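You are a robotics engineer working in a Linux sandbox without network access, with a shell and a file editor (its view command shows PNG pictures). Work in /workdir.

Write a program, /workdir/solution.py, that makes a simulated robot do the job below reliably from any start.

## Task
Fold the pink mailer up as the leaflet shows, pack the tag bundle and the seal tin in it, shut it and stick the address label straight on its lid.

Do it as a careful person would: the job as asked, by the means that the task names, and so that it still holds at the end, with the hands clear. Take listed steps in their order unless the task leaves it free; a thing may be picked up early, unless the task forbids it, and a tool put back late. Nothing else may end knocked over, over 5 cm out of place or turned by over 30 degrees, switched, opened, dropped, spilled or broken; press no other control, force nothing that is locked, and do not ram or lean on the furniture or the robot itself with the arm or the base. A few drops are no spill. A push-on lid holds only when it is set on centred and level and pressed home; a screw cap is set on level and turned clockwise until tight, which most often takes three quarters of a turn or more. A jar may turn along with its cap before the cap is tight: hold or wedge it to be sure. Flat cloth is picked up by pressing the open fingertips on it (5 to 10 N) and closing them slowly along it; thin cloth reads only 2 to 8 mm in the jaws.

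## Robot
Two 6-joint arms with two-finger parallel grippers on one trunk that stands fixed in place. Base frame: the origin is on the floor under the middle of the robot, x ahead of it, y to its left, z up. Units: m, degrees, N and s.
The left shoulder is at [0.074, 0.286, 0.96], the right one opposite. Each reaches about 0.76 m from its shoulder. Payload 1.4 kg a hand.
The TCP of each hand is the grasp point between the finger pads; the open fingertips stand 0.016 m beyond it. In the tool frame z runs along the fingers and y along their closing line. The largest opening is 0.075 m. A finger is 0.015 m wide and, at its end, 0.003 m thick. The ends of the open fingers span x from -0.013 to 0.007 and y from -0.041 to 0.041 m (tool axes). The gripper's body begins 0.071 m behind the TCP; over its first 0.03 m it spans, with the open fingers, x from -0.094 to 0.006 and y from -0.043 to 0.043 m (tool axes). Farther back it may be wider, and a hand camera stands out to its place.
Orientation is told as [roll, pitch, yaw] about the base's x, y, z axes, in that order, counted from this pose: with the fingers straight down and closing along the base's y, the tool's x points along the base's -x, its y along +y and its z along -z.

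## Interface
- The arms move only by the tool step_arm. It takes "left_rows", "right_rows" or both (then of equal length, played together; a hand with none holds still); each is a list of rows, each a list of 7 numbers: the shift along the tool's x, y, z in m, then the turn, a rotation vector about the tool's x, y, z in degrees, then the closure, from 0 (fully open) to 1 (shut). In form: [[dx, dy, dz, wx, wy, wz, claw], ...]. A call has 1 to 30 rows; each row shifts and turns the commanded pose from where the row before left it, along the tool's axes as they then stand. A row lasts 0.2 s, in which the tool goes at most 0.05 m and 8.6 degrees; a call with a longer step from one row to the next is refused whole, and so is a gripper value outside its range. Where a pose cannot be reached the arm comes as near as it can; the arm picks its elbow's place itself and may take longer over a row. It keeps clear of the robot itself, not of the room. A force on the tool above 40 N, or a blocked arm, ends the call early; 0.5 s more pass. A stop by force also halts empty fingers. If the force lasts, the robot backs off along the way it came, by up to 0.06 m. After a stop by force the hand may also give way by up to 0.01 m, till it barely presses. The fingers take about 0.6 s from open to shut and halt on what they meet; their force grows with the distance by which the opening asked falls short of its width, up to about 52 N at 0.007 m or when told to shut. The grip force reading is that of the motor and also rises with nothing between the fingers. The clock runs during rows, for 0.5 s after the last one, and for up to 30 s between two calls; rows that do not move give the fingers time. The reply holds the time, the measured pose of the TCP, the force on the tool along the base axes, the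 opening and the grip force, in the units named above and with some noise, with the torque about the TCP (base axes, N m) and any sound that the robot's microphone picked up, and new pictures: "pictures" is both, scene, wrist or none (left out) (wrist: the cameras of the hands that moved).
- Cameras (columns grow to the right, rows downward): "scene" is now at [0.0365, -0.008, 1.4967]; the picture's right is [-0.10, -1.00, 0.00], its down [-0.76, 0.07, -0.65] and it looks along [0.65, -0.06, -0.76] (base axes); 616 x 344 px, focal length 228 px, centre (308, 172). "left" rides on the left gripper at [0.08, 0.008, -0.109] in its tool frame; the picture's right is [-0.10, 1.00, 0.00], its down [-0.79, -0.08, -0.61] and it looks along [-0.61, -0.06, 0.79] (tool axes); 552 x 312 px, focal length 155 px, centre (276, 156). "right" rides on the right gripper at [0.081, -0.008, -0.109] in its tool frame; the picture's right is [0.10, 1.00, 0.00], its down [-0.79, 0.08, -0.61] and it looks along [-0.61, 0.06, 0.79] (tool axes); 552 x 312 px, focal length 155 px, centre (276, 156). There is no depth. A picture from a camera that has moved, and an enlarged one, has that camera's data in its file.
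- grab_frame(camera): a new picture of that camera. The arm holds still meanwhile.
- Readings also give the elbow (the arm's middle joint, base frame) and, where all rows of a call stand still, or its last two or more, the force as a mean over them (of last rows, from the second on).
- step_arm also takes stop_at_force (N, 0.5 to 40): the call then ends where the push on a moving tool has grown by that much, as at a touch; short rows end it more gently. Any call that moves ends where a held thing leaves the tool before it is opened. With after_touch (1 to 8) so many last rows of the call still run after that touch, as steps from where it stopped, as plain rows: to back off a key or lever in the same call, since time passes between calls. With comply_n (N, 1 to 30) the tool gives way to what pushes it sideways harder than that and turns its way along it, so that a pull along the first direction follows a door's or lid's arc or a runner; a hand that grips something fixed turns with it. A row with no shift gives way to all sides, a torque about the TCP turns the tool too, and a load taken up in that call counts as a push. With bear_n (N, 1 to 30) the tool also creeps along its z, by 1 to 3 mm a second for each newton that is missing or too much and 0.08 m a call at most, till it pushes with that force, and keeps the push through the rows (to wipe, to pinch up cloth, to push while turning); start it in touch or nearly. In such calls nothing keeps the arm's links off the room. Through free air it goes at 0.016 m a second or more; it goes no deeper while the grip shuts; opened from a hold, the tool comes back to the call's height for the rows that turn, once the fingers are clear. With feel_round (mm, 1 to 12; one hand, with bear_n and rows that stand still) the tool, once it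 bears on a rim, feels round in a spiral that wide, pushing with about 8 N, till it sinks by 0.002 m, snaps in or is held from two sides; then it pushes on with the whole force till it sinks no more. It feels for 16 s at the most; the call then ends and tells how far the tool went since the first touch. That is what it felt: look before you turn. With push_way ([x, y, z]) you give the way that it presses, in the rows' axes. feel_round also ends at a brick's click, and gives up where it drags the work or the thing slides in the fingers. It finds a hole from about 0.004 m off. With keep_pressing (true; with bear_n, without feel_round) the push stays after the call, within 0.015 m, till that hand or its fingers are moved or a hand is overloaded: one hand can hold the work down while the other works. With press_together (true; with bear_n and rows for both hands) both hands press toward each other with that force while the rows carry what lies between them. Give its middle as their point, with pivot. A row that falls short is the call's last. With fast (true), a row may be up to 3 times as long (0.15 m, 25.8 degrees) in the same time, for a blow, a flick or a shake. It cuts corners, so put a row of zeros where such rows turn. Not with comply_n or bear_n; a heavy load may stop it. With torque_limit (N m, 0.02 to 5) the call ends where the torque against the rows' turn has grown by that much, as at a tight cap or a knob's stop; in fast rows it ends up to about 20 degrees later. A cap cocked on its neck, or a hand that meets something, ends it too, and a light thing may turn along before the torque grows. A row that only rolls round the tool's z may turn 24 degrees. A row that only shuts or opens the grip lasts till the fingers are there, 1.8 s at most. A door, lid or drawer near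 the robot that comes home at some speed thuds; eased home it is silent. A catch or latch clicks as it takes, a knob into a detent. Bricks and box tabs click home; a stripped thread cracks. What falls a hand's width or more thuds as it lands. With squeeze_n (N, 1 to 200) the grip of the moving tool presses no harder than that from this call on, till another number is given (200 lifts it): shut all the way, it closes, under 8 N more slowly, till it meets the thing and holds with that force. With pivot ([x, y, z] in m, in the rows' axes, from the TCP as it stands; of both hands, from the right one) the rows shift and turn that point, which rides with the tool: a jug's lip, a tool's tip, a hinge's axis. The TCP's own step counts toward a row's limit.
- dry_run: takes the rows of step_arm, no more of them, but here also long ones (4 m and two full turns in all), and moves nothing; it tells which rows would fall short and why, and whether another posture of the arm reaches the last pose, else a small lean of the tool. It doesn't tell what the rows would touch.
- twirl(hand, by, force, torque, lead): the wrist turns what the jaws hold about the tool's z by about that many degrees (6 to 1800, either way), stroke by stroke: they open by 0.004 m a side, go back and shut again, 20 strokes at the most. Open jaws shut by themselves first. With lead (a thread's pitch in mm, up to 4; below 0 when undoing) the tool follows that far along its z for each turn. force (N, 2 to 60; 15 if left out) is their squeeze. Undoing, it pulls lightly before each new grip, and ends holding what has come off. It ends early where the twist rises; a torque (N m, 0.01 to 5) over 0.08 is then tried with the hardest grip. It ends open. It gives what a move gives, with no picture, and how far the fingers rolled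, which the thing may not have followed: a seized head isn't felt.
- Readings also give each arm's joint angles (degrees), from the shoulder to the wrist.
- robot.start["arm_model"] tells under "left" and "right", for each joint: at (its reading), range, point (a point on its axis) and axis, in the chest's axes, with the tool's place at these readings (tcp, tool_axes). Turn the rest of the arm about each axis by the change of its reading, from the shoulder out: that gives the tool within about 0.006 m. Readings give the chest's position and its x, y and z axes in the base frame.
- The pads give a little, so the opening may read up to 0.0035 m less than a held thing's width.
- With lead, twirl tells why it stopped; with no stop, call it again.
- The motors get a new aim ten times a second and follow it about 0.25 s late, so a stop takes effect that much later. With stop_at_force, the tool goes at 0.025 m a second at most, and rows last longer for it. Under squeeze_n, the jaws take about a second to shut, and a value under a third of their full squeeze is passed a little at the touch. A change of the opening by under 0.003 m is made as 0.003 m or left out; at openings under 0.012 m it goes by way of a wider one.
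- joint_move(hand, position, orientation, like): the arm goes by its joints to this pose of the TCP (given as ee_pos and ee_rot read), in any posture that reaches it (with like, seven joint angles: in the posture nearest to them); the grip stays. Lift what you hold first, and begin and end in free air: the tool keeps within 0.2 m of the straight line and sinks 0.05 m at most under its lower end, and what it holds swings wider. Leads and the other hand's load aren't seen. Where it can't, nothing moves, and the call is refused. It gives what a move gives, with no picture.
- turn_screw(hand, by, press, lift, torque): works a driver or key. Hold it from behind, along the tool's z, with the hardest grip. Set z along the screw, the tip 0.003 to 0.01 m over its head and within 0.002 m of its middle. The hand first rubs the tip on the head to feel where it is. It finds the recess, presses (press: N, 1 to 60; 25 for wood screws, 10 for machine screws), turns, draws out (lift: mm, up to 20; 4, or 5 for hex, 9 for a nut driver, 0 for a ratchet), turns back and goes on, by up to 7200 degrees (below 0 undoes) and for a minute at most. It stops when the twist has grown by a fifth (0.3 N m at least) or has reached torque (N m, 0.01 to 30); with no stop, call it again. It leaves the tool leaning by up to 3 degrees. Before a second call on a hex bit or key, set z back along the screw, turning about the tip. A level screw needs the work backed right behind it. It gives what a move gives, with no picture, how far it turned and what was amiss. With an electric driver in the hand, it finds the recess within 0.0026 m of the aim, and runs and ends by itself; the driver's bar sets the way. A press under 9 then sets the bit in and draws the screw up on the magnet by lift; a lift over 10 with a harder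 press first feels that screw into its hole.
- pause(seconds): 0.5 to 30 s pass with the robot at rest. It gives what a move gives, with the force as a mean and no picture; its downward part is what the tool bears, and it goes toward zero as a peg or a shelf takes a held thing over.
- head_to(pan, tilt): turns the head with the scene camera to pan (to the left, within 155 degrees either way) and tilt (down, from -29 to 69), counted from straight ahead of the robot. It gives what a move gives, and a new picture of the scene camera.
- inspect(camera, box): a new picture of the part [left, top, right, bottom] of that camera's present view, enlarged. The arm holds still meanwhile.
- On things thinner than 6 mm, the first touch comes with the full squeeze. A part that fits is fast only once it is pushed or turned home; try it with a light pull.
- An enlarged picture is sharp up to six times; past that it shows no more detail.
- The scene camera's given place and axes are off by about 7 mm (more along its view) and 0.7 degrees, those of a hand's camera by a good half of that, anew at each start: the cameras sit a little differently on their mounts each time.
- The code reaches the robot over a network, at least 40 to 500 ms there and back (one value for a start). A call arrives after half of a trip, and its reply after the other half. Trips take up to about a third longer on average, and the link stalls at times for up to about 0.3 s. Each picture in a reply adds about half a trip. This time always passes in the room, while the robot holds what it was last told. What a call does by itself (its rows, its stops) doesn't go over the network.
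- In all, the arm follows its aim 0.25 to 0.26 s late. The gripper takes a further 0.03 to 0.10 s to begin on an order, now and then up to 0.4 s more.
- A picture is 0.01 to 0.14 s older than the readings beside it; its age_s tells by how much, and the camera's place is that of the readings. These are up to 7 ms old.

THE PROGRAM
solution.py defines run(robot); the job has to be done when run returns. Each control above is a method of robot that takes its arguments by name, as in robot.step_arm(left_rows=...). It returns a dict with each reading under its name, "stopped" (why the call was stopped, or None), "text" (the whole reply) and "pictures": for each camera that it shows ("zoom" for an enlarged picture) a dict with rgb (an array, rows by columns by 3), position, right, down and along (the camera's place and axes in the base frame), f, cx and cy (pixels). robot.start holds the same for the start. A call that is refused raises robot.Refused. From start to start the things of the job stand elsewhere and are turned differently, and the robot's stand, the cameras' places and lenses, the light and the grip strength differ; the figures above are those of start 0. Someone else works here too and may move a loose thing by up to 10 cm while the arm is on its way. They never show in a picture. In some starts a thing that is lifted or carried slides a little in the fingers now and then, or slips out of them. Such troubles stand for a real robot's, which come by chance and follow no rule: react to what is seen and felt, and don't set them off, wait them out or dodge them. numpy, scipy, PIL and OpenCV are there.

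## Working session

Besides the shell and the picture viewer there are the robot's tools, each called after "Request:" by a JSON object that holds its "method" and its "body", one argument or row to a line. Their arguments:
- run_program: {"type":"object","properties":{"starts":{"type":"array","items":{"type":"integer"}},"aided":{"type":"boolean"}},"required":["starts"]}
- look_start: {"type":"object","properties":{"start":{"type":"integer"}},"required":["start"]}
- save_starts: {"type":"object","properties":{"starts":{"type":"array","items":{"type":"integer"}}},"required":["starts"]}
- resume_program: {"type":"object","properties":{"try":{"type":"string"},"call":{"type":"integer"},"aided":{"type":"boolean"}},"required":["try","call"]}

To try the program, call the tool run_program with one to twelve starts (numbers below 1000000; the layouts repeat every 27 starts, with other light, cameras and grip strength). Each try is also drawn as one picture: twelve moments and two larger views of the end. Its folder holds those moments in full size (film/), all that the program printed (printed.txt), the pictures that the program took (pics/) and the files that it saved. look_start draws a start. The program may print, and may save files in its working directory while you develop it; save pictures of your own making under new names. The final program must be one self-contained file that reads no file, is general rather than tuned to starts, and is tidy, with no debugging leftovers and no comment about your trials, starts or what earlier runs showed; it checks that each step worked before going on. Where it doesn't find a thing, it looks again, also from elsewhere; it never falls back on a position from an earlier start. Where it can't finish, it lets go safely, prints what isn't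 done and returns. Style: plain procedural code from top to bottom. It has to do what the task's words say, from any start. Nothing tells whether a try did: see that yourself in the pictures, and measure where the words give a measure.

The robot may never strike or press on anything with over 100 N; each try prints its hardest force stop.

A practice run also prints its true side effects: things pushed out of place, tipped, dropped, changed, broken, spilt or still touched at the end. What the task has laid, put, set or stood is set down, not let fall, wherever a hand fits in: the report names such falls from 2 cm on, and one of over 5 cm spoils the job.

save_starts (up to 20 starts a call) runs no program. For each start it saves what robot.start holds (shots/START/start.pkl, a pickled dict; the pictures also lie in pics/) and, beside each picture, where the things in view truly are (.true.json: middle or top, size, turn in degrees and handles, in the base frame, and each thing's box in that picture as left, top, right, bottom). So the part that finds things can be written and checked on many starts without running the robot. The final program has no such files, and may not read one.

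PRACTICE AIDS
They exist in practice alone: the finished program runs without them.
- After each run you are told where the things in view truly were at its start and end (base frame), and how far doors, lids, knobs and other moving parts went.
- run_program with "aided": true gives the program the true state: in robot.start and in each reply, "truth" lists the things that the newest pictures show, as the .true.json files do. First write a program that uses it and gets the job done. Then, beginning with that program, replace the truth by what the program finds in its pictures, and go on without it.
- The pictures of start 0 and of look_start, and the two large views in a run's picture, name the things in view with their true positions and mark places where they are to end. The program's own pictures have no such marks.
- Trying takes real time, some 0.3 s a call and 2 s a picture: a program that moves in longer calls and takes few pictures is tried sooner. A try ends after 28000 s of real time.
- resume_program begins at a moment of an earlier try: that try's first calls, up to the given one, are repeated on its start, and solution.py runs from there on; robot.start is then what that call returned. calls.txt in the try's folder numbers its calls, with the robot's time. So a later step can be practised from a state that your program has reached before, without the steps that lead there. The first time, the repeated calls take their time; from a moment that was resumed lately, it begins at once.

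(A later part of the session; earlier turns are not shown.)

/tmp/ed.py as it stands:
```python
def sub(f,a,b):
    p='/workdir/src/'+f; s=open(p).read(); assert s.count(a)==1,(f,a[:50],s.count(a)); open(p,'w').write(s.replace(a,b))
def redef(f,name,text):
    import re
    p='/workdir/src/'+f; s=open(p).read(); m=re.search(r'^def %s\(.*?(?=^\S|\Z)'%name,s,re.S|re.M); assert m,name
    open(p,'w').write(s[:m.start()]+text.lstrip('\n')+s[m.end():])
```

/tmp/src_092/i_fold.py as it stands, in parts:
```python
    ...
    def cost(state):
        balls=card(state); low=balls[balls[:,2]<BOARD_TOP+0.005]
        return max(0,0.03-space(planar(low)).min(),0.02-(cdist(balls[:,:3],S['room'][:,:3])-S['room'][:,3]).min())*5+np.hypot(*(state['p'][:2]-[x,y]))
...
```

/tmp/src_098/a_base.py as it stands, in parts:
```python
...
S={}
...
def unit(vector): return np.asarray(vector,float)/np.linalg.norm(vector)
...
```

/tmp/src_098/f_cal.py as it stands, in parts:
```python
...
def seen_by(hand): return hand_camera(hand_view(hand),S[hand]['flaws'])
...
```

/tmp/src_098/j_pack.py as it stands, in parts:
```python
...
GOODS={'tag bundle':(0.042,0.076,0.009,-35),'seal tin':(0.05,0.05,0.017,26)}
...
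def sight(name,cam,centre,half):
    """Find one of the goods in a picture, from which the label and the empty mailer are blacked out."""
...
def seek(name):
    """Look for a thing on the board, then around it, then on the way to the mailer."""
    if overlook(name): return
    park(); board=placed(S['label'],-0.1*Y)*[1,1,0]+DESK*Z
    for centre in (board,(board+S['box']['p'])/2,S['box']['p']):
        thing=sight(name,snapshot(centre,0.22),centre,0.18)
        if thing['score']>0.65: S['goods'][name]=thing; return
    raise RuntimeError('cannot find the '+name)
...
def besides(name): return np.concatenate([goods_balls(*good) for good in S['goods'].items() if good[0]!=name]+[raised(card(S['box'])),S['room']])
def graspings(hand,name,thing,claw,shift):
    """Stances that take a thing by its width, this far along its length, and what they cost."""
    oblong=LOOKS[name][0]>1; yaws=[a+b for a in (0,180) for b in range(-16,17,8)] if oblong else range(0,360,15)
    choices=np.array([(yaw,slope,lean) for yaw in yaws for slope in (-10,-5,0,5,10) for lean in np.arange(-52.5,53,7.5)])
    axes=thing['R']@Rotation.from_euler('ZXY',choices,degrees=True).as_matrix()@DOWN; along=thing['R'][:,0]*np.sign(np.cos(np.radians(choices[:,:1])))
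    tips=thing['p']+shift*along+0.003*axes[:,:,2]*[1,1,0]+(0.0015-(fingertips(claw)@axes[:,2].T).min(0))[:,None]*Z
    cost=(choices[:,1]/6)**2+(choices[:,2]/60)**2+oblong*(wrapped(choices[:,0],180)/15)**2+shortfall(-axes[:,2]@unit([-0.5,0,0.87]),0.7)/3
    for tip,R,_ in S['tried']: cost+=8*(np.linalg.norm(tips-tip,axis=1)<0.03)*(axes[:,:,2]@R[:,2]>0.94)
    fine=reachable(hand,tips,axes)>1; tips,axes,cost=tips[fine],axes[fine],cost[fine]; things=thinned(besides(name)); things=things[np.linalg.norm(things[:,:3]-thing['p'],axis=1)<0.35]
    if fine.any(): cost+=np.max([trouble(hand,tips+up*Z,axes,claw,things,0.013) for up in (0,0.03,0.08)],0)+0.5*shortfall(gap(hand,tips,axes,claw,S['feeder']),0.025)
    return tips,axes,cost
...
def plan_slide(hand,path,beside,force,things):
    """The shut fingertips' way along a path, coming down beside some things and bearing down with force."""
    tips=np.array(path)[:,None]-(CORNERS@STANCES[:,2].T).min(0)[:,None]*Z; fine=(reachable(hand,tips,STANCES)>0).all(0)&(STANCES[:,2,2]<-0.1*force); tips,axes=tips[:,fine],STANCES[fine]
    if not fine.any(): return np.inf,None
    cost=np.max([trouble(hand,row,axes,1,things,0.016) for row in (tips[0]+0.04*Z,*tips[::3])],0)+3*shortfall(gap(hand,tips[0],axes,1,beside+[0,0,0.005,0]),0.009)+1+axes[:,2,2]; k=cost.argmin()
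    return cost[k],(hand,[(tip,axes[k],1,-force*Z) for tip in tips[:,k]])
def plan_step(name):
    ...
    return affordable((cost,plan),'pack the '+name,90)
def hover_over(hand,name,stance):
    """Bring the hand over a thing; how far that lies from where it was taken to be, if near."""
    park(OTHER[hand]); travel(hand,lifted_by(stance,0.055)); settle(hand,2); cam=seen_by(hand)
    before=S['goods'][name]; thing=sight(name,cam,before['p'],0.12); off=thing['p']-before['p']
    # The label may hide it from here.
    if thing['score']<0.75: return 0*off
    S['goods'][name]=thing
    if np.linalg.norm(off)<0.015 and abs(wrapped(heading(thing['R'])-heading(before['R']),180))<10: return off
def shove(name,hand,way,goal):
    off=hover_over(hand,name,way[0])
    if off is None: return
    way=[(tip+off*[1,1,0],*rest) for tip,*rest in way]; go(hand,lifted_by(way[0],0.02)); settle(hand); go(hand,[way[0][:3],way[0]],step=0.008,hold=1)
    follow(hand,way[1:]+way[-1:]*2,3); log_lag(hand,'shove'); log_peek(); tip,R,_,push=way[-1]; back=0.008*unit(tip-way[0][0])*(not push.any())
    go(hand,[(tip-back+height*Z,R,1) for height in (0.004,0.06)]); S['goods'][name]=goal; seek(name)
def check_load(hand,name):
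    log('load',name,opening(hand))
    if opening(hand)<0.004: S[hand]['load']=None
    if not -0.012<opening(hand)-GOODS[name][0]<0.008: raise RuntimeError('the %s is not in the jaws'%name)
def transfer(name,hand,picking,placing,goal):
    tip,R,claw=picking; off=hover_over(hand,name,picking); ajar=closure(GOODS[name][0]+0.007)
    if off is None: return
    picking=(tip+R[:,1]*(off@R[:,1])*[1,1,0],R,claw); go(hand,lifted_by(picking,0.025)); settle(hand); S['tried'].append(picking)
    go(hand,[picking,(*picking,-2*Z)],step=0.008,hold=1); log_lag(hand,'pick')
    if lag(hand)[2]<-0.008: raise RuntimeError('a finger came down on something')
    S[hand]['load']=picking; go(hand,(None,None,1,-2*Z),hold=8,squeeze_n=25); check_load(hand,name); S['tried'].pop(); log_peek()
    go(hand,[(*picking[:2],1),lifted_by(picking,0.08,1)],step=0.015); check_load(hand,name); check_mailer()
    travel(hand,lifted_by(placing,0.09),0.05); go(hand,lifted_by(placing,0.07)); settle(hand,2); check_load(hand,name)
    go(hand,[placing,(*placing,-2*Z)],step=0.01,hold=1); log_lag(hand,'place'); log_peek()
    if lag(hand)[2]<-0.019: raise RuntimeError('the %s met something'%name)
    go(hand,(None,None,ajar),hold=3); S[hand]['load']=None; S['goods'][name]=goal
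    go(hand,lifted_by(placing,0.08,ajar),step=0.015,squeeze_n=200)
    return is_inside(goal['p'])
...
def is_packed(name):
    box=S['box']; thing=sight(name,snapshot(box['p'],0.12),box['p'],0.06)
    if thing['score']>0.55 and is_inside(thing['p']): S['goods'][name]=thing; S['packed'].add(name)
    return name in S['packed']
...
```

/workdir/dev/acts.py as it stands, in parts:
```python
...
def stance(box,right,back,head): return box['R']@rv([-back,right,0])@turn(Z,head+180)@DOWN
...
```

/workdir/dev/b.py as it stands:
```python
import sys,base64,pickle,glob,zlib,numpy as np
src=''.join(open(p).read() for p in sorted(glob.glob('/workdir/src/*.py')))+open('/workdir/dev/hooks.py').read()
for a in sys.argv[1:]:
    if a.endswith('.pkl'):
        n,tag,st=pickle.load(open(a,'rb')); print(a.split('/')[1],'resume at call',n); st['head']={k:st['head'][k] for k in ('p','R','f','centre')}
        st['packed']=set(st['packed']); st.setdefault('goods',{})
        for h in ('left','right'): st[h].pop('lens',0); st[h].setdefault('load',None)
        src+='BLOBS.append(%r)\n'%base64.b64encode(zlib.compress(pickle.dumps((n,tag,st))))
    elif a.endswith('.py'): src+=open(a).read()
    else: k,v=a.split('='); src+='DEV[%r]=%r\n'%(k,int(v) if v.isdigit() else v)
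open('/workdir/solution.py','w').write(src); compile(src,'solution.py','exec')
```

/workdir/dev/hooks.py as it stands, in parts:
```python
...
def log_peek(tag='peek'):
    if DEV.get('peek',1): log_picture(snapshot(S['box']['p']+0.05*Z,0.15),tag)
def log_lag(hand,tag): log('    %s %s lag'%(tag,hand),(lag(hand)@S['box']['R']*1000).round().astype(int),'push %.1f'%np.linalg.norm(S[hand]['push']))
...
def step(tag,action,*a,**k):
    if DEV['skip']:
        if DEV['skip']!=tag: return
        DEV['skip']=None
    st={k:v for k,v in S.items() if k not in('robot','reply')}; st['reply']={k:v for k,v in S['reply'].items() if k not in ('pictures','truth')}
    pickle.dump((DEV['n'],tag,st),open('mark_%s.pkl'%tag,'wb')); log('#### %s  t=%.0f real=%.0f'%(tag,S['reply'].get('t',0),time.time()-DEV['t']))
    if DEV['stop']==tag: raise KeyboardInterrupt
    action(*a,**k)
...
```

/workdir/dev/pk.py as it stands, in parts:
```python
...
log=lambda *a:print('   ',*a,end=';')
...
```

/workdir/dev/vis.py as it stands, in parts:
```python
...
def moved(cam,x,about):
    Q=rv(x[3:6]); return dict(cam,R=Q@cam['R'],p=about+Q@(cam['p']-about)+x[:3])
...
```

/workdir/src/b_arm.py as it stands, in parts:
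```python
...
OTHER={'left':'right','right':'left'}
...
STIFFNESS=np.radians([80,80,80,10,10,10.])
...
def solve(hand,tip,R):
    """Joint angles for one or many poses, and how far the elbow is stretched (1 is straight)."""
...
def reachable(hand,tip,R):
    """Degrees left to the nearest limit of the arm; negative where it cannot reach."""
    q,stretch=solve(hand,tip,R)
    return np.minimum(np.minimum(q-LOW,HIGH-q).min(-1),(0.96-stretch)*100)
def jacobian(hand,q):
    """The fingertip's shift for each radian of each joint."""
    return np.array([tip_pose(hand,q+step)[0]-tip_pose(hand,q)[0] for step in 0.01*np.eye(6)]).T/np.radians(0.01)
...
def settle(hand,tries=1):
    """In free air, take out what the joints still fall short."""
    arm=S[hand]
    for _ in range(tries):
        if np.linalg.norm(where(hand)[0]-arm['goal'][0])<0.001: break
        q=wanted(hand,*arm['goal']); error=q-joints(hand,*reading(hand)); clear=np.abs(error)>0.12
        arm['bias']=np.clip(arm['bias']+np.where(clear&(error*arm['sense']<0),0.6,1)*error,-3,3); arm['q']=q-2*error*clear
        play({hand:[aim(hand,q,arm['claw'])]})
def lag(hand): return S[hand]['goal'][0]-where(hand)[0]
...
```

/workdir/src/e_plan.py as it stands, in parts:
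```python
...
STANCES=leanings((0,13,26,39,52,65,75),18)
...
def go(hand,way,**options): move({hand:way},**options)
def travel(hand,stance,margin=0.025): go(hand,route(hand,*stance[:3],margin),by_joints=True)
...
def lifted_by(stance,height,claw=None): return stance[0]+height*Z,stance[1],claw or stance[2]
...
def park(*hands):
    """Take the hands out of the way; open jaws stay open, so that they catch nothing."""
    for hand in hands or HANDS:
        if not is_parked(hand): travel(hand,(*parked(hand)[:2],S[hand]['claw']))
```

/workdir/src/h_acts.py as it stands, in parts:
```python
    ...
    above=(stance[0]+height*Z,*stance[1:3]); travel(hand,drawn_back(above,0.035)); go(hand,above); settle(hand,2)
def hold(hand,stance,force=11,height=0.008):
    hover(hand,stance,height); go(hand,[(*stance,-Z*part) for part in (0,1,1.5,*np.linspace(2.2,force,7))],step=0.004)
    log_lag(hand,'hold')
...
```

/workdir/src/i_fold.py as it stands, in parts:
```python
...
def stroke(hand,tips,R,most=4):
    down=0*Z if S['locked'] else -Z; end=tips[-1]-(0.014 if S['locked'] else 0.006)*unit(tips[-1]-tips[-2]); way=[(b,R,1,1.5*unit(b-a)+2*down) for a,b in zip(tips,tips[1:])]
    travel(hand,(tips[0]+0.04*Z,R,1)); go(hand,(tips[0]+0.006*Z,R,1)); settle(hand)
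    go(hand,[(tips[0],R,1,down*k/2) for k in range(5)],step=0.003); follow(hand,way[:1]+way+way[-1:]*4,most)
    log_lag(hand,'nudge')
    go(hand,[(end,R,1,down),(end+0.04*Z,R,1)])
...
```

View /tmp/m.png

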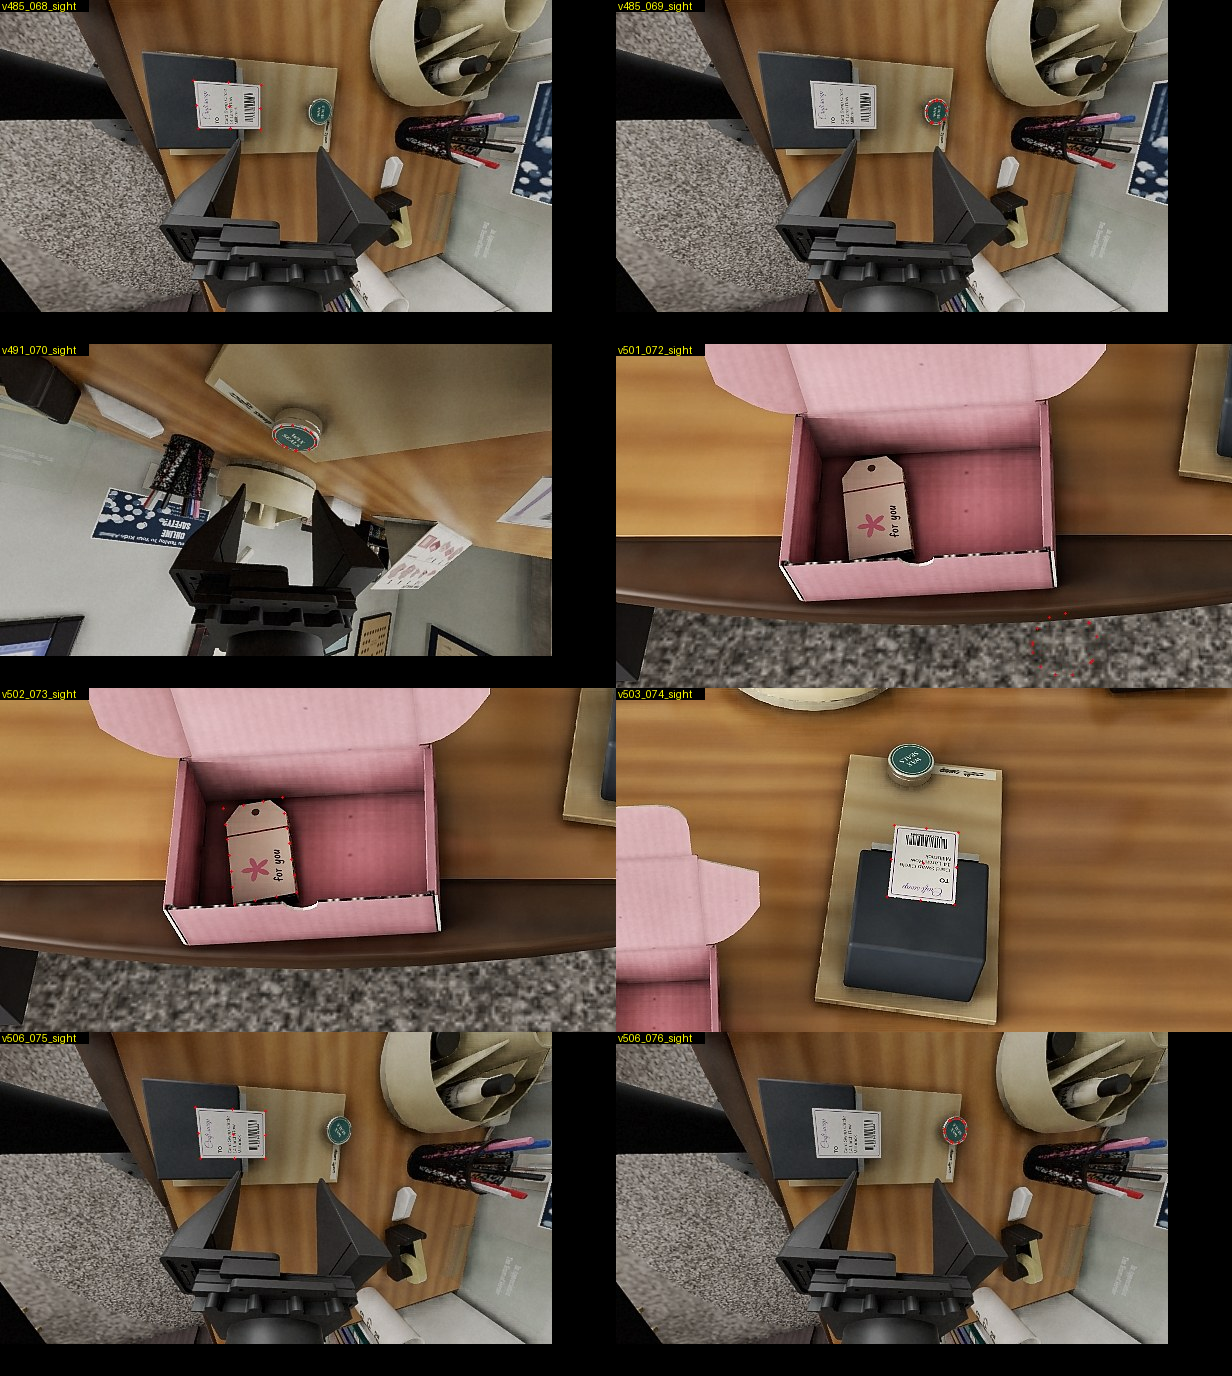

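```bash
cd /workdir; cat > /tmp/e.py <<'EOF'
exec(open('/workdir/dev/ed.py').read())
redef('h_acts.py','follow','''
def follow(hand,way,most,sliding=False):
    """Go through the stances two at a time, pushing toward where the fingertip should be."""
    more=np.zeros(3)
    for k in range(0,len(way),2):
        go(hand,[(*stance[:3],stance[3]+more) for stance in way[k:k+2]],step=0.01); J=jacobian(hand,S[hand]['q']); behind=lag(hand)*[1,1,not sliding]
        more=more+0.7*np.linalg.solve(np.radians(J/STIFFNESS@J.T)+0.002*np.eye(3),behind); more*=min(1,most/np.linalg.norm(more))
''')
sub('h_acts.py',"def hold(hand,",'''def touch_down(hand,stance,force,step=0.008):
    """Lower the hand until it bears on something; how far above the stance that is."""
    go(hand,[(*stance[:3],-part*force*Z) for part in (0,0.25,0.5,0.75,1)],step=step,hold=1); rise=-lag(hand)[2]
    for _ in range(3):
        if lag(hand)[2]<0.004: break
        go(hand,(*lifted_by(stance,rise),-force*Z),step=0.004,hold=1); rise-=lag(hand)[2]
    log('touch',hand,round(rise*1000))
    return rise
def hold(hand,''')
sub('i_fold.py',"follow(hand,way[:1]+way+way[-1:]*4,most)","follow(hand,way[:1]+way+way[-1:]*4,most,not S['locked'])")
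sub('j_pack.py',"+0.003*axes[:,:,2]*[1,1,0]+","+(0.003 if oblong else 0.011)*axes[:,:,2]*[1,1,0]+")
sub('j_pack.py',"cost=(choices[:,1]/6)**2+","cost=(choices[:,1]/(6 if oblong else 4))**2+")
sub('j_pack.py',"""    for tip,R,_ in S['tried']: cost+=8*(np.linalg.norm(tips-tip,axis=1)<0.03)*(axes[:,:,2]@R[:,2]>0.94)
    fine=reachable(hand,tips,axes)>1; tips,axes,cost=tips[fine],axes[fine],cost[fine];""","""    fine=reachable(hand,tips,axes)>1; tips,axes,cost=tips[fine],axes[fine],(cost+tried_before(tips,axes))[fine];""")
sub('j_pack.py',"def graspings(",'''def tried_before(tips,axes):
    """A cost for stances like those that did not work."""
    return sum(8*(np.linalg.norm(tips-tip,axis=1)<0.03)*(axes[:,:,2]@R[:,2]>0.94) for tip,R,*_ in S['tried'])
def graspings(''')
sub('j_pack.py',"fine=(reachable(hand,tips,STANCES)>0).all(0)","fine=(reachable(hand,tips,STANCES)>2).all(0)")
sub('j_pack.py',"0.009)+1+axes[:,2,2]; k=cost.argmin()","0.009)+1+axes[:,2,2]\n    cost+=tried_before(tips[0],axes)/2; k=cost.argmin()")
redef('j_pack.py','hover_over','''
def hover_over(hand,name,stance):
    """Bring the hand over a thing; how far to the side that shows from there, or None if it was moved."""
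    def arrive(): park(OTHER[hand]); travel(hand,lifted_by(stance,0.055)); settle(hand,2)
    arrive(); cam=seen_by(hand); before=S['goods'][name]; thing=sight(name,cam,before['p'],0.12)
    # The label may hide the thing from here, and a flat view tells its distance poorly.
    off=(thing['p']-before['p'])*(thing['score']>0.75); ray=unit(before['p']-cam['p']); sideways=(off-ray*(off@ray))*[1,1,0]
    if np.linalg.norm(off)<0.03 and np.linalg.norm(sideways)<0.018: return sideways
    S['goods'][name]=thing; seek(name)
    if np.linalg.norm(S['goods'][name]['p']-before['p'])<0.012: arrive(); return 0*off
''')
redef('j_pack.py','shove','''
def shove(name,hand,way,goal):
    off=hover_over(hand,name,way[0]); push=way[0][3]; ahead=unit((way[-1][0]-way[0][0])*[1,1,0]); before=S['goods'][name]['p']
    if off is None: return
    start=(way[0][0]+off,*way[0][1:3]); go(hand,lifted_by(start,0.02)); settle(hand); S['tried'].append(start)
    off=off+Z*(touch_down(hand,start,-push[2]) if push.any() else touch_down(hand,lifted_by(start,-0.005),2)); log_peek()
    way=[(tip+off,R,1,push*(1+0.3*(k>0))+0.4*push[2]*-ahead) for k,(tip,R,*_) in enumerate(way)]
    follow(hand,way+way[-1:]*3,3,push.any()); log_lag(hand,'shove'); log_peek(); tip,R,*_=way[-1]
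    go(hand,[(tip-0.008*ahead*(not push.any())+height*Z,R,1) for height in (0.004,0.06)]); S['goods'][name]=goal; seek(name)
    if np.linalg.norm(S['goods'][name]['p']-before)>0.02: S['tried'].pop()
''')
sub('j_pack.py',"""    picking=(tip+R[:,1]*(off@R[:,1])*[1,1,0],R,claw); go(hand,lifted_by(picking,0.025)); settle(hand); S['tried'].append(picking)
    go(hand,[picking,(*picking,-2*Z)],step=0.008,hold=1); log_lag(hand,'pick')
    if lag(hand)[2]<-0.008: raise RuntimeError('a finger came down on something')
    S[hand]['load']=picking;""","""    picking=(tip+off,R,claw); go(hand,lifted_by(picking,0.025)); settle(hand); S['tried'].append(picking); rise=touch_down(hand,picking,3); log_lag(hand,'pick')
    if rise>0.008: raise RuntimeError('a finger came down on something')
    S[hand]['load']=picking=lifted_by(picking,min(rise,0));""")
sub('j_pack.py',"""    go(hand,[placing,(*placing,-2*Z)],step=0.01,hold=1); log_lag(hand,'place'); log_peek()
    if lag(hand)[2]<-0.019: raise RuntimeError('the %s met something'%name)
    go(hand,(None,None,ajar),hold=3)""","""    if touch_down(hand,placing,2,0.01)>0.019: raise RuntimeError('the %s met something'%name)
    log_peek(); go(hand,(None,None,ajar),hold=3)""")
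EOF
python3 /tmp/e.py; cat > /tmp/x2.py <<'EOF'
def experiment():
    step('ready',get_ready)
    for name in GOODS: step(name[:3],insist,'pack the '+name,lambda:is_packed(name),pack,name)
EOF
python3 dev/b.py once=0 /tmp/x2.py; python3 dev/names.py; cat src/f_cal.py | sed -n 1,30p | cut -c1-220; cat dev/pk.py | head -30 | cut -c1-200
```

```text
unused ['_', 'experiment', 'os', 'panel_points', 'run', 'sys']
#= Finding the arms' flaws
def hand_camera(view,flaws):
    """The camera of a view, placed as the flawed arm truly holds it."""
    hand,cam=view['hand'],view['cam']; tip,R=view['reading']; true_tip,true_R=tip_pose(hand,true_joints(hand,joints(hand,tip,R),flaws,view['sense']))
    return dict(cam,p=true_tip+true_R@((cam['p']-tip)@R+flaws[10:13]),R=true_R@rotation(flaws[13:])@R.T@cam['R'])
def flaws_from(views,box):
    """Both arms' flaws and the blank's true place, from the hand cameras' views of the blank."""
    centre=spot(box,'base',0,50); usual=np.r_[USUAL_FLAWS,USUAL_FLAWS,0,0,0]; spread=np.r_[FLAW_SPREAD,FLAW_SPREAD,0.008,0.008,0.8]; x=np.zeros(len(usual))
    def parts(x):
        values=usual+x*spread
        return dict(left=values[:16],right=values[16:32]),np.r_[values[32:34],0,0,0,values[34]]
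    def errors(x,seen):
        flaws,drift=parts(x); found=[x]
        for view,cam,doubt in seen:
            cam,expected=shifted(cam,drift,centre),hand_camera(view,flaws[view['hand']]); R=cam['R']@expected['R'].T
            found.append(np.r_[cam['p']+R@(centre-expected['p'])-centre,rotation_vector(R)]/doubt)
        return np.concatenate(found)
    for reaches in ((20,12,12,8,4,3),(8,5,3,3)):
        flaws,drift=parts(x); seen=[]
        for view in views:
            cam=shifted(hand_camera(view,flaws[view['hand']]),-drift,centre)
            if not x.any(): cam=dict(cam,p=cam['p']+box['p']-best_places(box,cam,0.05,[0])[0]['p'])
            change,quality=fit(lambda change:(box,shifted(cam,change,centre)),np.zeros(6),[0.015]*3+[4]*3,reaches)
            if quality['agreeing']>50: seen.append((view,shifted(cam,change,centre),np.hypot(quality['doubt']/2,[0.0012]*3+[0.3]*3)))
        x=least_squares(errors,x,args=(seen,),loss='cauchy',f_scale=3,max_nfev=12).x
    flaws,drift=parts(x); sound=np.abs(errors(x,seen)[len(x):]).reshape(-1,6).max(1)<5
    counts=[sum(ok for ok,(view,*_) in zip(sound,seen) if view['hand']==hand) for hand in HANDS]
    return flaws,dict(box,p=centre+turn(Z,drift[5])@(box['p']-centre)+drift[:3],R=turn(Z,drift[5])@box['R']),min(counts)
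def viewpoints(hand,centre,count,slant=25):
    """Stances of widely differing joint angles from which the hand's camera looks down on a place."""
exec(open('/workdir/dev/lay.py').read())
log=lambda *a:print('   ',*a,end=';')
for k in map(int,sys.argv[1:]):
    layout_state(k); S['tried']=[]; print('layout',k)
    for name in GOODS:
        for it in range(5):
            t=time.time(); th=S['goods'][name]; print(' ',name[:3],(th['p'][:2]*1000).round(),round(heading(th['R'])),end='')
            try: a,hand,*plan=plan_step(name)
            except RuntimeError as e: print(e); break
            st=plan[0][0][:3] if a is shove else plan[0]; print(' F%d'%-plan[0][0][3][2] if a is shove else '',end='')
            print(' ->',a.__name__,hand,(plan[-1]['p'][:2]*1000).round(),'r%d h%d g%d lean%d'%(reachable(hand,*st[:2]),1000*headroom(hand,*st),1000*gap(hand,*st,besides(name)),np.degrees(np.arccos(-st
            S['goods'][name]=plan[-1]
            if is_inside(plan[-1]['p']): break
        S['goods'][name]=berth(name); S['packed'].add(name)
```

```bash
cd /workdir; cat > /tmp/e.py <<'EOF'
exec(open('/workdir/dev/ed.py').read())
sub('j_pack.py',"way=[(tip+off,R,1,push*(1+0.3*(k>0))+0.4*push[2]*-ahead) for k,(tip,R,*_) in enumerate(way)]","way=[(tip+off,R,1,push-0.4*push[2]*ahead) for tip,R,*_ in way]")
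EOF
python3 /tmp/e.py; python3 dev/b.py once=0 /tmp/x2.py
```

```text
(no output)
```

Request:
{"method": "run_program", "body": {
  "starts": [58,75,51,53,67],
  "aided": true
}}

```text
start 58: the program ran to its end; ended at 1082 s after 818 calls; force stops 0; side effects: none; picture: runs/102_start58/film.png
truly, at the start (base frame, m): pink mailer middle [0.462, 0.206, 0.751], turned -123.0 degrees; tag bundle middle [0.635, -0.149, 0.768], turned 81.0 degrees; pink mailer inside top [0.465, 0.203, 0.752], turned -123.0 degrees; seal tin middle [0.712, -0.161, 0.767], turned 81.0 degrees; address label middle [0.546, -0.135, 0.834], turned 81.0 degrees; pink mailer right front ear middle [0.333, 0.16, 0.751], turned to -0.0 degrees (shut 90.0, open 0.0); pink mailer right outer wall middle [0.399, 0.109, 0.751], turned to -0.0 degrees (shut 90.0, open 0.0); pink mailer right wall top middle [0.382, 0.083, 0.751], turned to -0.0 degrees (shut 90.0, open 0.0); pink mailer right inner wall middle [0.365, 0.057, 0.751], turned to -0.0 degrees (shut 90.0, open 0.0); pink mailer front wall middle [0.391, 0.252, 0.751], turned to 0.0 degrees (shut 90.0, open 0.0); pink mailer right back ear middle [0.473, 0.07, 0.751], turned to 0.0 degrees (shut 90.0, open 0.0); pink mailer back wall middle [0.533, 0.159, 0.751], turned to -0.0 degrees (shut 90.0, open 0.0); pink mailer left front ear middle [0.451, 0.342, 0.751], turned to -0.0 degrees (shut 90.0, open 0.0); pink mailer left outer wall middle [0.524, 0.302, 0.751], turned to -0.0 degrees (shut 90.0, open 0.0); pink mailer right lid wing middle [0.551, 0.03, 0.751], turned to 0.0 degrees (shut 90.0, open 0.0); pink mailer left back ear middle [0.591, 0.251, 0.751], turned to 0.0 degrees (shut 90.0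, open 0.0)
truly, at the end (base frame, m): pink mailer middle [0.462, 0.206, 0.751], turned -123.0 degrees; tag bundle middle [0.506, -0.417, 0.759], turned -65.0 degrees; pink mailer inside top [0.465, 0.203, 0.752], turned -123.0 degrees; seal tin middle [0.712, -0.161, 0.767], turned 81.0 degrees; address label middle [0.546, -0.136, 0.834], turned 81.0 degrees; pink mailer left front ear middle [0.451, 0.342, 0.751], turned to -0.0 degrees (shut 90.0, open 0.0); pink mailer front wall middle [0.391, 0.252, 0.751], turned to 0.0 degrees (shut 90.0, open 0.0); pink mailer left outer wall middle [0.524, 0.302, 0.751], turned to -0.0 degrees (shut 90.0, open 0.0); pink mailer left wall top middle [0.541, 0.328, 0.751], turned to 0.0 degrees (shut 90.0, open 0.0); pink mailer left inner wall middle [0.558, 0.354, 0.751], turned to 0.0 degrees (shut 90.0, open 0.0); pink mailer right front ear middle [0.333, 0.16, 0.751], turned to -0.0 degrees (shut 90.0, open 0.0)
truly, parts that move: pink mailer right front ear turns from 90 (shut) to 0 (open) degrees: -0 at the start, -0 to -0 on the way, -0 at the end; pink mailer right outer wall turns from 90 (shut) to 0 (open) degrees: -0 at the start, -0 to -0 on the way, -0 at the end; pink mailer right wall top turns from 90 (shut) to 0 (open) degrees: -0 at the start, -0 to -0 on the way, -0 at the end; pink mailer right inner wall turns from 90 (shut) to 0 (open) degrees: -0 at the start, -0 to -0 on the way, -0 at the end; pink mailer front wall turns from 90 (shut) to 0 (open) degrees: 0 at the start, 0 to 0 on the way, 0 at the end; pink mailer right back ear turns from 90 (shut) to 0 (open) degrees: 0 at the start, 0 to 0 on the way, 0 at the end; pink mailer back wall turns from 90 (shut) to 0 (open) degrees: -0 at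 the start, -0 to -0 on the way, -0 at the end; pink mailer left front ear turns from 90 (shut) to 0 (open) degrees: -0 at the start, -0 to -0 on the way, -0 at the end
While trying to pack the tag bundle: the tag bundle could not be lined up.
While trying to pack the tag bundle: the tag bundle could not be lined up.
While trying to pack the tag bundle: the tag bundle could not be lined up.
While trying to pack the tag bundle: the tag bundle could not be lined up.

start 75: the program ran to its end; ended at 464 s after 276 calls; force stops 0; side effects: none; picture: runs/102_start75/film.png
truly, at the start (base frame, m): pink mailer middle [0.441, 0.218, 0.751], turned -87.0 degrees; tag bundle middle [0.645, -0.075, 0.768], turned 109.0 degrees; pink mailer inside top [0.445, 0.218, 0.752], turned -87.0 degrees; seal tin middle [0.718, -0.05, 0.767], turned 109.0 degrees; address label middle [0.559, -0.104, 0.834], turned 109.0 degrees; pink mailer front wall middle [0.357, 0.214, 0.751], turned to -0.0 degrees (shut 90.0, open 0.0); pink mailer left front ear middle [0.353, 0.322, 0.751], turned to -0.0 degrees (shut 90.0, open 0.0); pink mailer right front ear middle [0.363, 0.106, 0.751], turned to -0.0 degrees (shut 90.0, open 0.0); pink mailer left outer wall middle [0.436, 0.333, 0.751], turned to 0.0 degrees (shut 90.0, open 0.0); pink mailer right outer wall middle [0.447, 0.103, 0.751], turned to 0.0 degrees (shut 90.0, open 0.0); pink mailer left wall top middle [0.435, 0.364, 0.751], turned to 0.0 degrees (shut 90.0, open 0.0); pink mailer right wall top middle [0.448, 0.072, 0.751], turned to 0.0 degrees (shut 90.0, open 0.0); pink mailer back wall middle [0.526, 0.222, 0.751], turned to -0.0 degrees (shut 90.0, open 0.0); pink mailer left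 inner wall middle [0.433, 0.395, 0.751], turned to 0.0 degrees (shut 90.0, open 0.0); pink mailer right inner wall middle [0.45, 0.041, 0.751], turned to 0.0 degrees (shut 90.0, open 0.0); pink mailer left back ear middle [0.52, 0.33, 0.751], turned to 0.0 degrees (shut 90.0, open 0.0)
truly, at the end (base frame, m): pink mailer middle [0.439, 0.22, 0.751], turned -89.0 degrees; tag bundle middle [0.442, 0.249, 0.761], turned 179.0 degrees; pink mailer inside top [0.443, 0.22, 0.752], turned -89.0 degrees; seal tin middle [0.746, -0.072, 0.767], turned 126.0 degrees; address label middle [0.559, -0.104, 0.834], turned 109.0 degrees; pink mailer left front ear middle [0.353, 0.326, 0.751], turned to -0.0 degrees (shut 90.0, open 0.0); pink mailer left inner wall middle [0.435, 0.397, 0.751], turned to -0.0 degrees (shut 90.0, open 0.0); pink mailer left wall top middle [0.436, 0.366, 0.751], turned to -0.0 degrees (shut 90.0, open 0.0); pink mailer left outer wall middle [0.437, 0.335, 0.751], turned to 0.0 degrees (shut 90.0, open 0.0); pink mailer front wall middle [0.354, 0.218, 0.751], turned to -0.0 degrees (shut 90.0, open 0.0); pink mailer left back ear middle [0.52, 0.33, 0.751], turned to 0.0 degrees (shut 90.0, open 0.0); pink mailer back wall middle [0.524, 0.222, 0.751], turned to -0.0 degrees (shut 90.0, open 0.0); pink mailer left lid wing middle [0.607, 0.323, 0.751], turned to 0.0 degrees (shut 90.0, open 0.0)
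truly, parts that move: pink mailer front wall turns from 90 (shut) to 0 (open) degrees: -0 at the start, -0 to -0 on the way, -0 at the end; pink mailer left front ear turns from 90 (shut) to 0 (open) degrees: -0 at the start, -0 to -0 on the way, -0 at the end; pink mailer right front ear turns from 90 (shut) to 0 (open) degrees: -0 at the start, -0 to -0 on the way, -0 at the end; pink mailer left outer wall turns from 90 (shut) to 0 (open) degrees: 0 at the start, 0 to 0 on the way, 0 at the end; pink mailer right outer wall turns from 90 (shut) to 0 (open) degrees: 0 at the start, 0 to 0 on the way, 0 at the end; pink mailer left wall top turns from 90 (shut) to 0 (open) degrees: 0 at the start, 0 to 0 on the way, -0 at the end; pink mailer right wall top turns from 90 (shut) to 0 (open) degrees: 0 at the start, 0 to 0 on the way, -0 at the end; pink mailer back wall turns from 90 (shut) to 0 (open) degrees: -0 at the start, -0 to -0 on the way, -0 at the end
While trying to pack the seal tin: the seal tin is not in the jaws.
While trying to pack the seal tin: found no room to pack the seal tin.
While trying to pack the seal tin: found no room to pack the seal tin.
While trying to pack the seal tin: found no room to pack the seal tin.

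start 51: the program ran to its end; ended at 246 s after 158 calls; force stops 0; side effects: none; picture: runs/102_start51/film.png
truly, at the start (base frame, m): pink mailer middle [0.443, 0.227, 0.751], turned -105.0 degrees; tag bundle middle [0.67, -0.143, 0.768], turned 163.0 degrees; pink mailer inside top [0.447, 0.226, 0.752], turned -105.0 degrees; seal tin middle [0.693, -0.069, 0.767], turned 163.0 degrees; address label middle [0.644, -0.229, 0.834], turned 163.0 degrees; pink mailer front wall middle [0.362, 0.248, 0.751], turned to -0.0 degrees (shut 90.0, open 0.0); pink mailer right front ear middle [0.336, 0.143, 0.751], turned to -0.0 degrees (shut 90.0, open 0.0); pink mailer right outer wall middle [0.415, 0.115, 0.751], turned to -0.0 degrees (shut 90.0, open 0.0); pink mailer right wall top middle [0.407, 0.085, 0.751], turned to 0.0 degrees (shut 90.0, open 0.0); pink mailer left front ear middle [0.39, 0.352, 0.751], turned to -0.0 degrees (shut 90.0, open 0.0); pink mailer right inner wall middle [0.399, 0.055, 0.751], turned to 0.0 degrees (shut 90.0, open 0.0); pink mailer back wall middle [0.526, 0.205, 0.751], turned to -0.0 degrees (shut 90.0, open 0.0); pink mailer right back ear middle [0.497, 0.101, 0.751], turned to 0.0 degrees (shut 90.0, open 0.0); pink mailer left outer wall middle [0.472, 0.338, 0.751], turned to -0.0 degrees (shut 90.0, open 0.0); pink mailer left wall top middle [0.48, 0.368, 0.751], turned to 0.0 degrees (shut 90.0, open 0.0); pink mailer left back ear middle [0.551, 0.31, 0.751], turned to 0.0 degrees (shut 90.0, open 0.0)
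truly, at the end (base frame, m): pink mailer middle [0.443, 0.226, 0.751], turned -105.0 degrees; tag bundle middle [0.436, 0.265, 0.761], turned 168.0 degrees; pink mailer inside top [0.447, 0.225, 0.752], turned -105.0 degrees; seal tin middle [0.439, 0.203, 0.76], turned -168.0 degrees; address label middle [0.644, -0.229, 0.834], turned 163.0 degrees; pink mailer left front ear middle [0.39, 0.352, 0.751], turned to 0.0 degrees (shut 90.0, open 0.0); pink mailer left inner wall middle [0.488, 0.398, 0.751], turned to -0.0 degrees (shut 90.0, open 0.0); pink mailer left wall top middle [0.48, 0.368, 0.751], turned to -0.0 degrees (shut 90.0, open 0.0); pink mailer front wall middle [0.362, 0.247, 0.751], turned to 0.0 degrees (shut 90.0, open 0.0); pink mailer left outer wall middle [0.472, 0.337, 0.751], turned to 0.0 degrees (shut 90.0, open 0.0)
truly, parts that move: pink mailer front wall turns from 90 (shut) to 0 (open) degrees: -0 at the start, -0 to -0 on the way, 0 at the end; pink mailer right front ear turns from 90 (shut) to 0 (open) degrees: -0 at the start, -0 to -0 on the way, -0 at the end; pink mailer right outer wall turns from 90 (shut) to 0 (open) degrees: -0 at the start, -0 to -0 on the way, 0 at the end; pink mailer right wall top turns from 90 (shut) to 0 (open) degrees: 0 at the start, 0 to 0 on the way, -0 at the end; pink mailer left front ear turns from 90 (shut) to 0 (open) degrees: -0 at the start, -0 to -0 on the way, 0 at the end; pink mailer right inner wall turns from 90 (shut) to 0 (open) degrees: 0 at the start, 0 to 0 on the way, -0 at the end; pink mailer back wall turns from 90 (shut) to 0 (open) degrees: -0 at the start, -0 to -0 on the way, 0 at the end; pink mailer right back ear turns from 90 (shut) to 0 (open) degrees: 0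 at the start, 0 to 0 on the way, 0 at the end

start 53: the program ran to its end; ended at 425 s after 270 calls; force stops 0; side effects: none; picture: runs/102_start53/film.png
truly, at the start (base frame, m): pink mailer middle [0.504, 0.099, 0.751], turned 4.0 degrees; tag bundle middle [0.648, -0.276, 0.768], turned 87.0 degrees; pink mailer inside top [0.504, 0.103, 0.752], turned 4.0 degrees; seal tin middle [0.725, -0.28, 0.767], turned 87.0 degrees; address label middle [0.558, -0.27, 0.834], turned 87.0 degrees; pink mailer left inner wall middle [0.327, 0.087, 0.751], turned to -0.0 degrees (shut 90.0, open 0.0); pink mailer left wall top middle [0.358, 0.089, 0.751], turned to -0.0 degrees (shut 90.0, open 0.0); pink mailer left outer wall middle [0.389, 0.091, 0.751], turned to -0.0 degrees (shut 90.0, open 0.0); pink mailer left back ear middle [0.39, 0.175, 0.751], turned to 0.0 degrees (shut 90.0, open 0.0); pink mailer left front ear middle [0.402, 0.008, 0.751], turned to -0.0 degrees (shut 90.0, open 0.0); pink mailer left lid wing middle [0.393, 0.262, 0.751], turned to 0.0 degrees (shut 90.0, open 0.0); pink mailer back wall middle [0.498, 0.184, 0.751], turned to -0.0 degrees (shut 90.0, open 0.0); pink mailer front wall middle [0.51, 0.015, 0.751], turned to 0.0 degrees (shut 90.0, open 0.0); pink mailer lid middle [0.492, 0.268, 0.751], turned to 0.0 degrees (shut 90.0, open 0.0); label feeder middle [0.518, -0.268, 0.796], turned 87.0 degrees; pink mailer tuck flap middle [0.486, 0.348, 0.751], turned to -0.0 degrees (shut 90.0, open 0.0)
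truly, at the end (base frame, m): pink mailer middle [0.504, 0.099, 0.751], turned 4.0 degrees; tag bundle middle [0.455, 0.103, 0.761], turned 116.0 degrees; pink mailer inside top [0.504, 0.103, 0.752], turned 4.0 degrees; seal tin middle [0.532, 0.106, 0.76], turned 100.0 degrees; address label middle [0.558, -0.271, 0.834], turned 87.0 degrees; pink mailer left lid wing middle [0.393, 0.262, 0.751], turned to 0.0 degrees (shut 90.0, open 0.0); pink mailer tuck flap middle [0.486, 0.348, 0.751], turned to -0.0 degrees (shut 90.0, open 0.0); label feeder middle [0.518, -0.268, 0.796], turned 87.0 degrees; pink mailer lid middle [0.492, 0.268, 0.751], turned to -0.0 degrees (shut 90.0, open 0.0); pink mailer left back ear middle [0.39, 0.175, 0.751], turned to 0.0 degrees (shut 90.0, open 0.0)
truly, parts that move: pink mailer left inner wall turns from 90 (shut) to 0 (open) degrees: -0 at the start, -0 to -0 on the way, -0 at the end; pink mailer left wall top turns from 90 (shut) to 0 (open) degrees: -0 at the start, -0 to -0 on the way, -0 at the end; pink mailer left outer wall turns from 90 (shut) to 0 (open) degrees: -0 at the start, -0 to -0 on the way, 0 at the end; pink mailer left back ear turns from 90 (shut) to 0 (open) degrees: 0 at the start, 0 to 0 on the way, 0 at the end; pink mailer left front ear turns from 90 (shut) to 0 (open) degrees: -0 at the start, -0 to -0 on the way, 0 at the end; pink mailer left lid wing turns from 90 (shut) to 0 (open) degrees: 0 at the start, 0 to 0 on the way, 0 at the end; pink mailer back wall turns from 90 (shut) to 0 (open) degrees: -0 at the start, -0 to -0 on the way, 0 at the end; pink mailer front wall turns from 90 (shut) to 0 (open) degrees: 0 at the start, 0 to 0 on the way, 0 at the end

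start 67: the program ran to its end; ended at 282 s after 159 calls; force stops 0; side effects: none; picture: runs/102_start67/film.png
truly, at the start (base frame, m): pink mailer middle [0.398, 0.198, 0.751], turned -128.0 degrees; tag bundle middle [0.602, -0.255, 0.768], turned 5.0 degrees; pink mailer inside top [0.401, 0.195, 0.752], turned -128.0 degrees; seal tin middle [0.609, -0.332, 0.767], turned 5.0 degrees; address label middle [0.594, -0.165, 0.834], turned 5.0 degrees; pink mailer right outer wall middle [0.327, 0.107, 0.751], turned to -0.0 degrees (shut 90.0, open 0.0); pink mailer right wall top middle [0.307, 0.083, 0.751], turned to -0.0 degrees (shut 90.0, open 0.0); pink mailer right inner wall middle [0.288, 0.058, 0.751], turned to 0.0 degrees (shut 90.0, open 0.0); pink mailer right front ear middle [0.265, 0.164, 0.751], turned to -0.0 degrees (shut 90.0, open 0.0); pink mailer right back ear middle [0.397, 0.061, 0.751], turned to 0.0 degrees (shut 90.0, open 0.0); pink mailer front wall middle [0.331, 0.25, 0.751], turned to 0.0 degrees (shut 90.0, open 0.0); pink mailer back wall middle [0.465, 0.145, 0.751], turned to -0.0 degrees (shut 90.0, open 0.0); pink mailer right lid wing middle [0.471, 0.015, 0.751], turned to 0.0 degrees (shut 90.0, open 0.0); pink mailer lid middle [0.53, 0.094, 0.751], turned to -0.0 degrees (shut 90.0, open 0.0); pink mailer left outer wall middle [0.469, 0.288, 0.751], turned to -0.0 degrees (shut 90.0, open 0.0); pink mailer left front ear middle [0.399, 0.334, 0.751], turned to -0.0 degrees (shut 90.0, open 0.0)
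truly, at the end (base frame, m): pink mailer middle [0.398, 0.199, 0.751], turned -128.0 degrees; tag bundle middle [0.418, 0.226, 0.761], turned -40.0 degrees; pink mailer inside top [0.401, 0.196, 0.752], turned -128.0 degrees; seal tin middle [0.384, 0.183, 0.76], turned 43.0 degrees; address label middle [0.594, -0.165, 0.834], turned 5.0 degrees; pink mailer left front ear middle [0.399, 0.335, 0.751], turned to -0.0 degrees (shut 90.0, open 0.0); pink mailer front wall middle [0.332, 0.251, 0.751], turned to 0.0 degrees (shut 90.0, open 0.0); pink mailer left wall top middle [0.489, 0.314, 0.751], turned to 0.0 degrees (shut 90.0, open 0.0); pink mailer left outer wall middle [0.469, 0.289, 0.751], turned to 0.0 degrees (shut 90.0, open 0.0); pink mailer left inner wall middle [0.508, 0.338, 0.751], turned to 0.0 degrees (shut 90.0, open 0.0); pink mailer right front ear middle [0.266, 0.165, 0.751], turned to -0.0 degrees (shut 90.0, open 0.0); pink mailer left back ear middle [0.531, 0.232, 0.751], turned to 0.0 degrees (shut 90.0, open 0.0)
truly, parts that move: pink mailer right outer wall turns from 90 (shut) to 0 (open) degrees: -0 at the start, -0 to -0 on the way, 0 at the end; pink mailer right wall top turns from 90 (shut) to 0 (open) degrees: -0 at the start, -0 to -0 on the way, -0 at the end; pink mailer right inner wall turns from 90 (shut) to 0 (open) degrees: 0 at the start, 0 to 0 on the way, -0 at the end; pink mailer right front ear turns from 90 (shut) to 0 (open) degrees: -0 at the start, -0 to -0 on the way, -0 at the end; pink mailer right back ear turns from 90 (shut) to 0 (open) degrees: 0 at the start, 0 to 0 on the way, 0 at the end; pink mailer front wall turns from 90 (shut) to 0 (open) degrees: 0 at the start, 0 to 0 on the way, 0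 at the end; pink mailer back wall turns from 90 (shut) to 0 (open) degrees: -0 at the start, -0 to -0 on the way, 0 at the end; pink mailer right lid wing turns from 90 (shut) to 0 (open) degrees: 0 at the start, 0 to 0 on the way, 0 at the end
```

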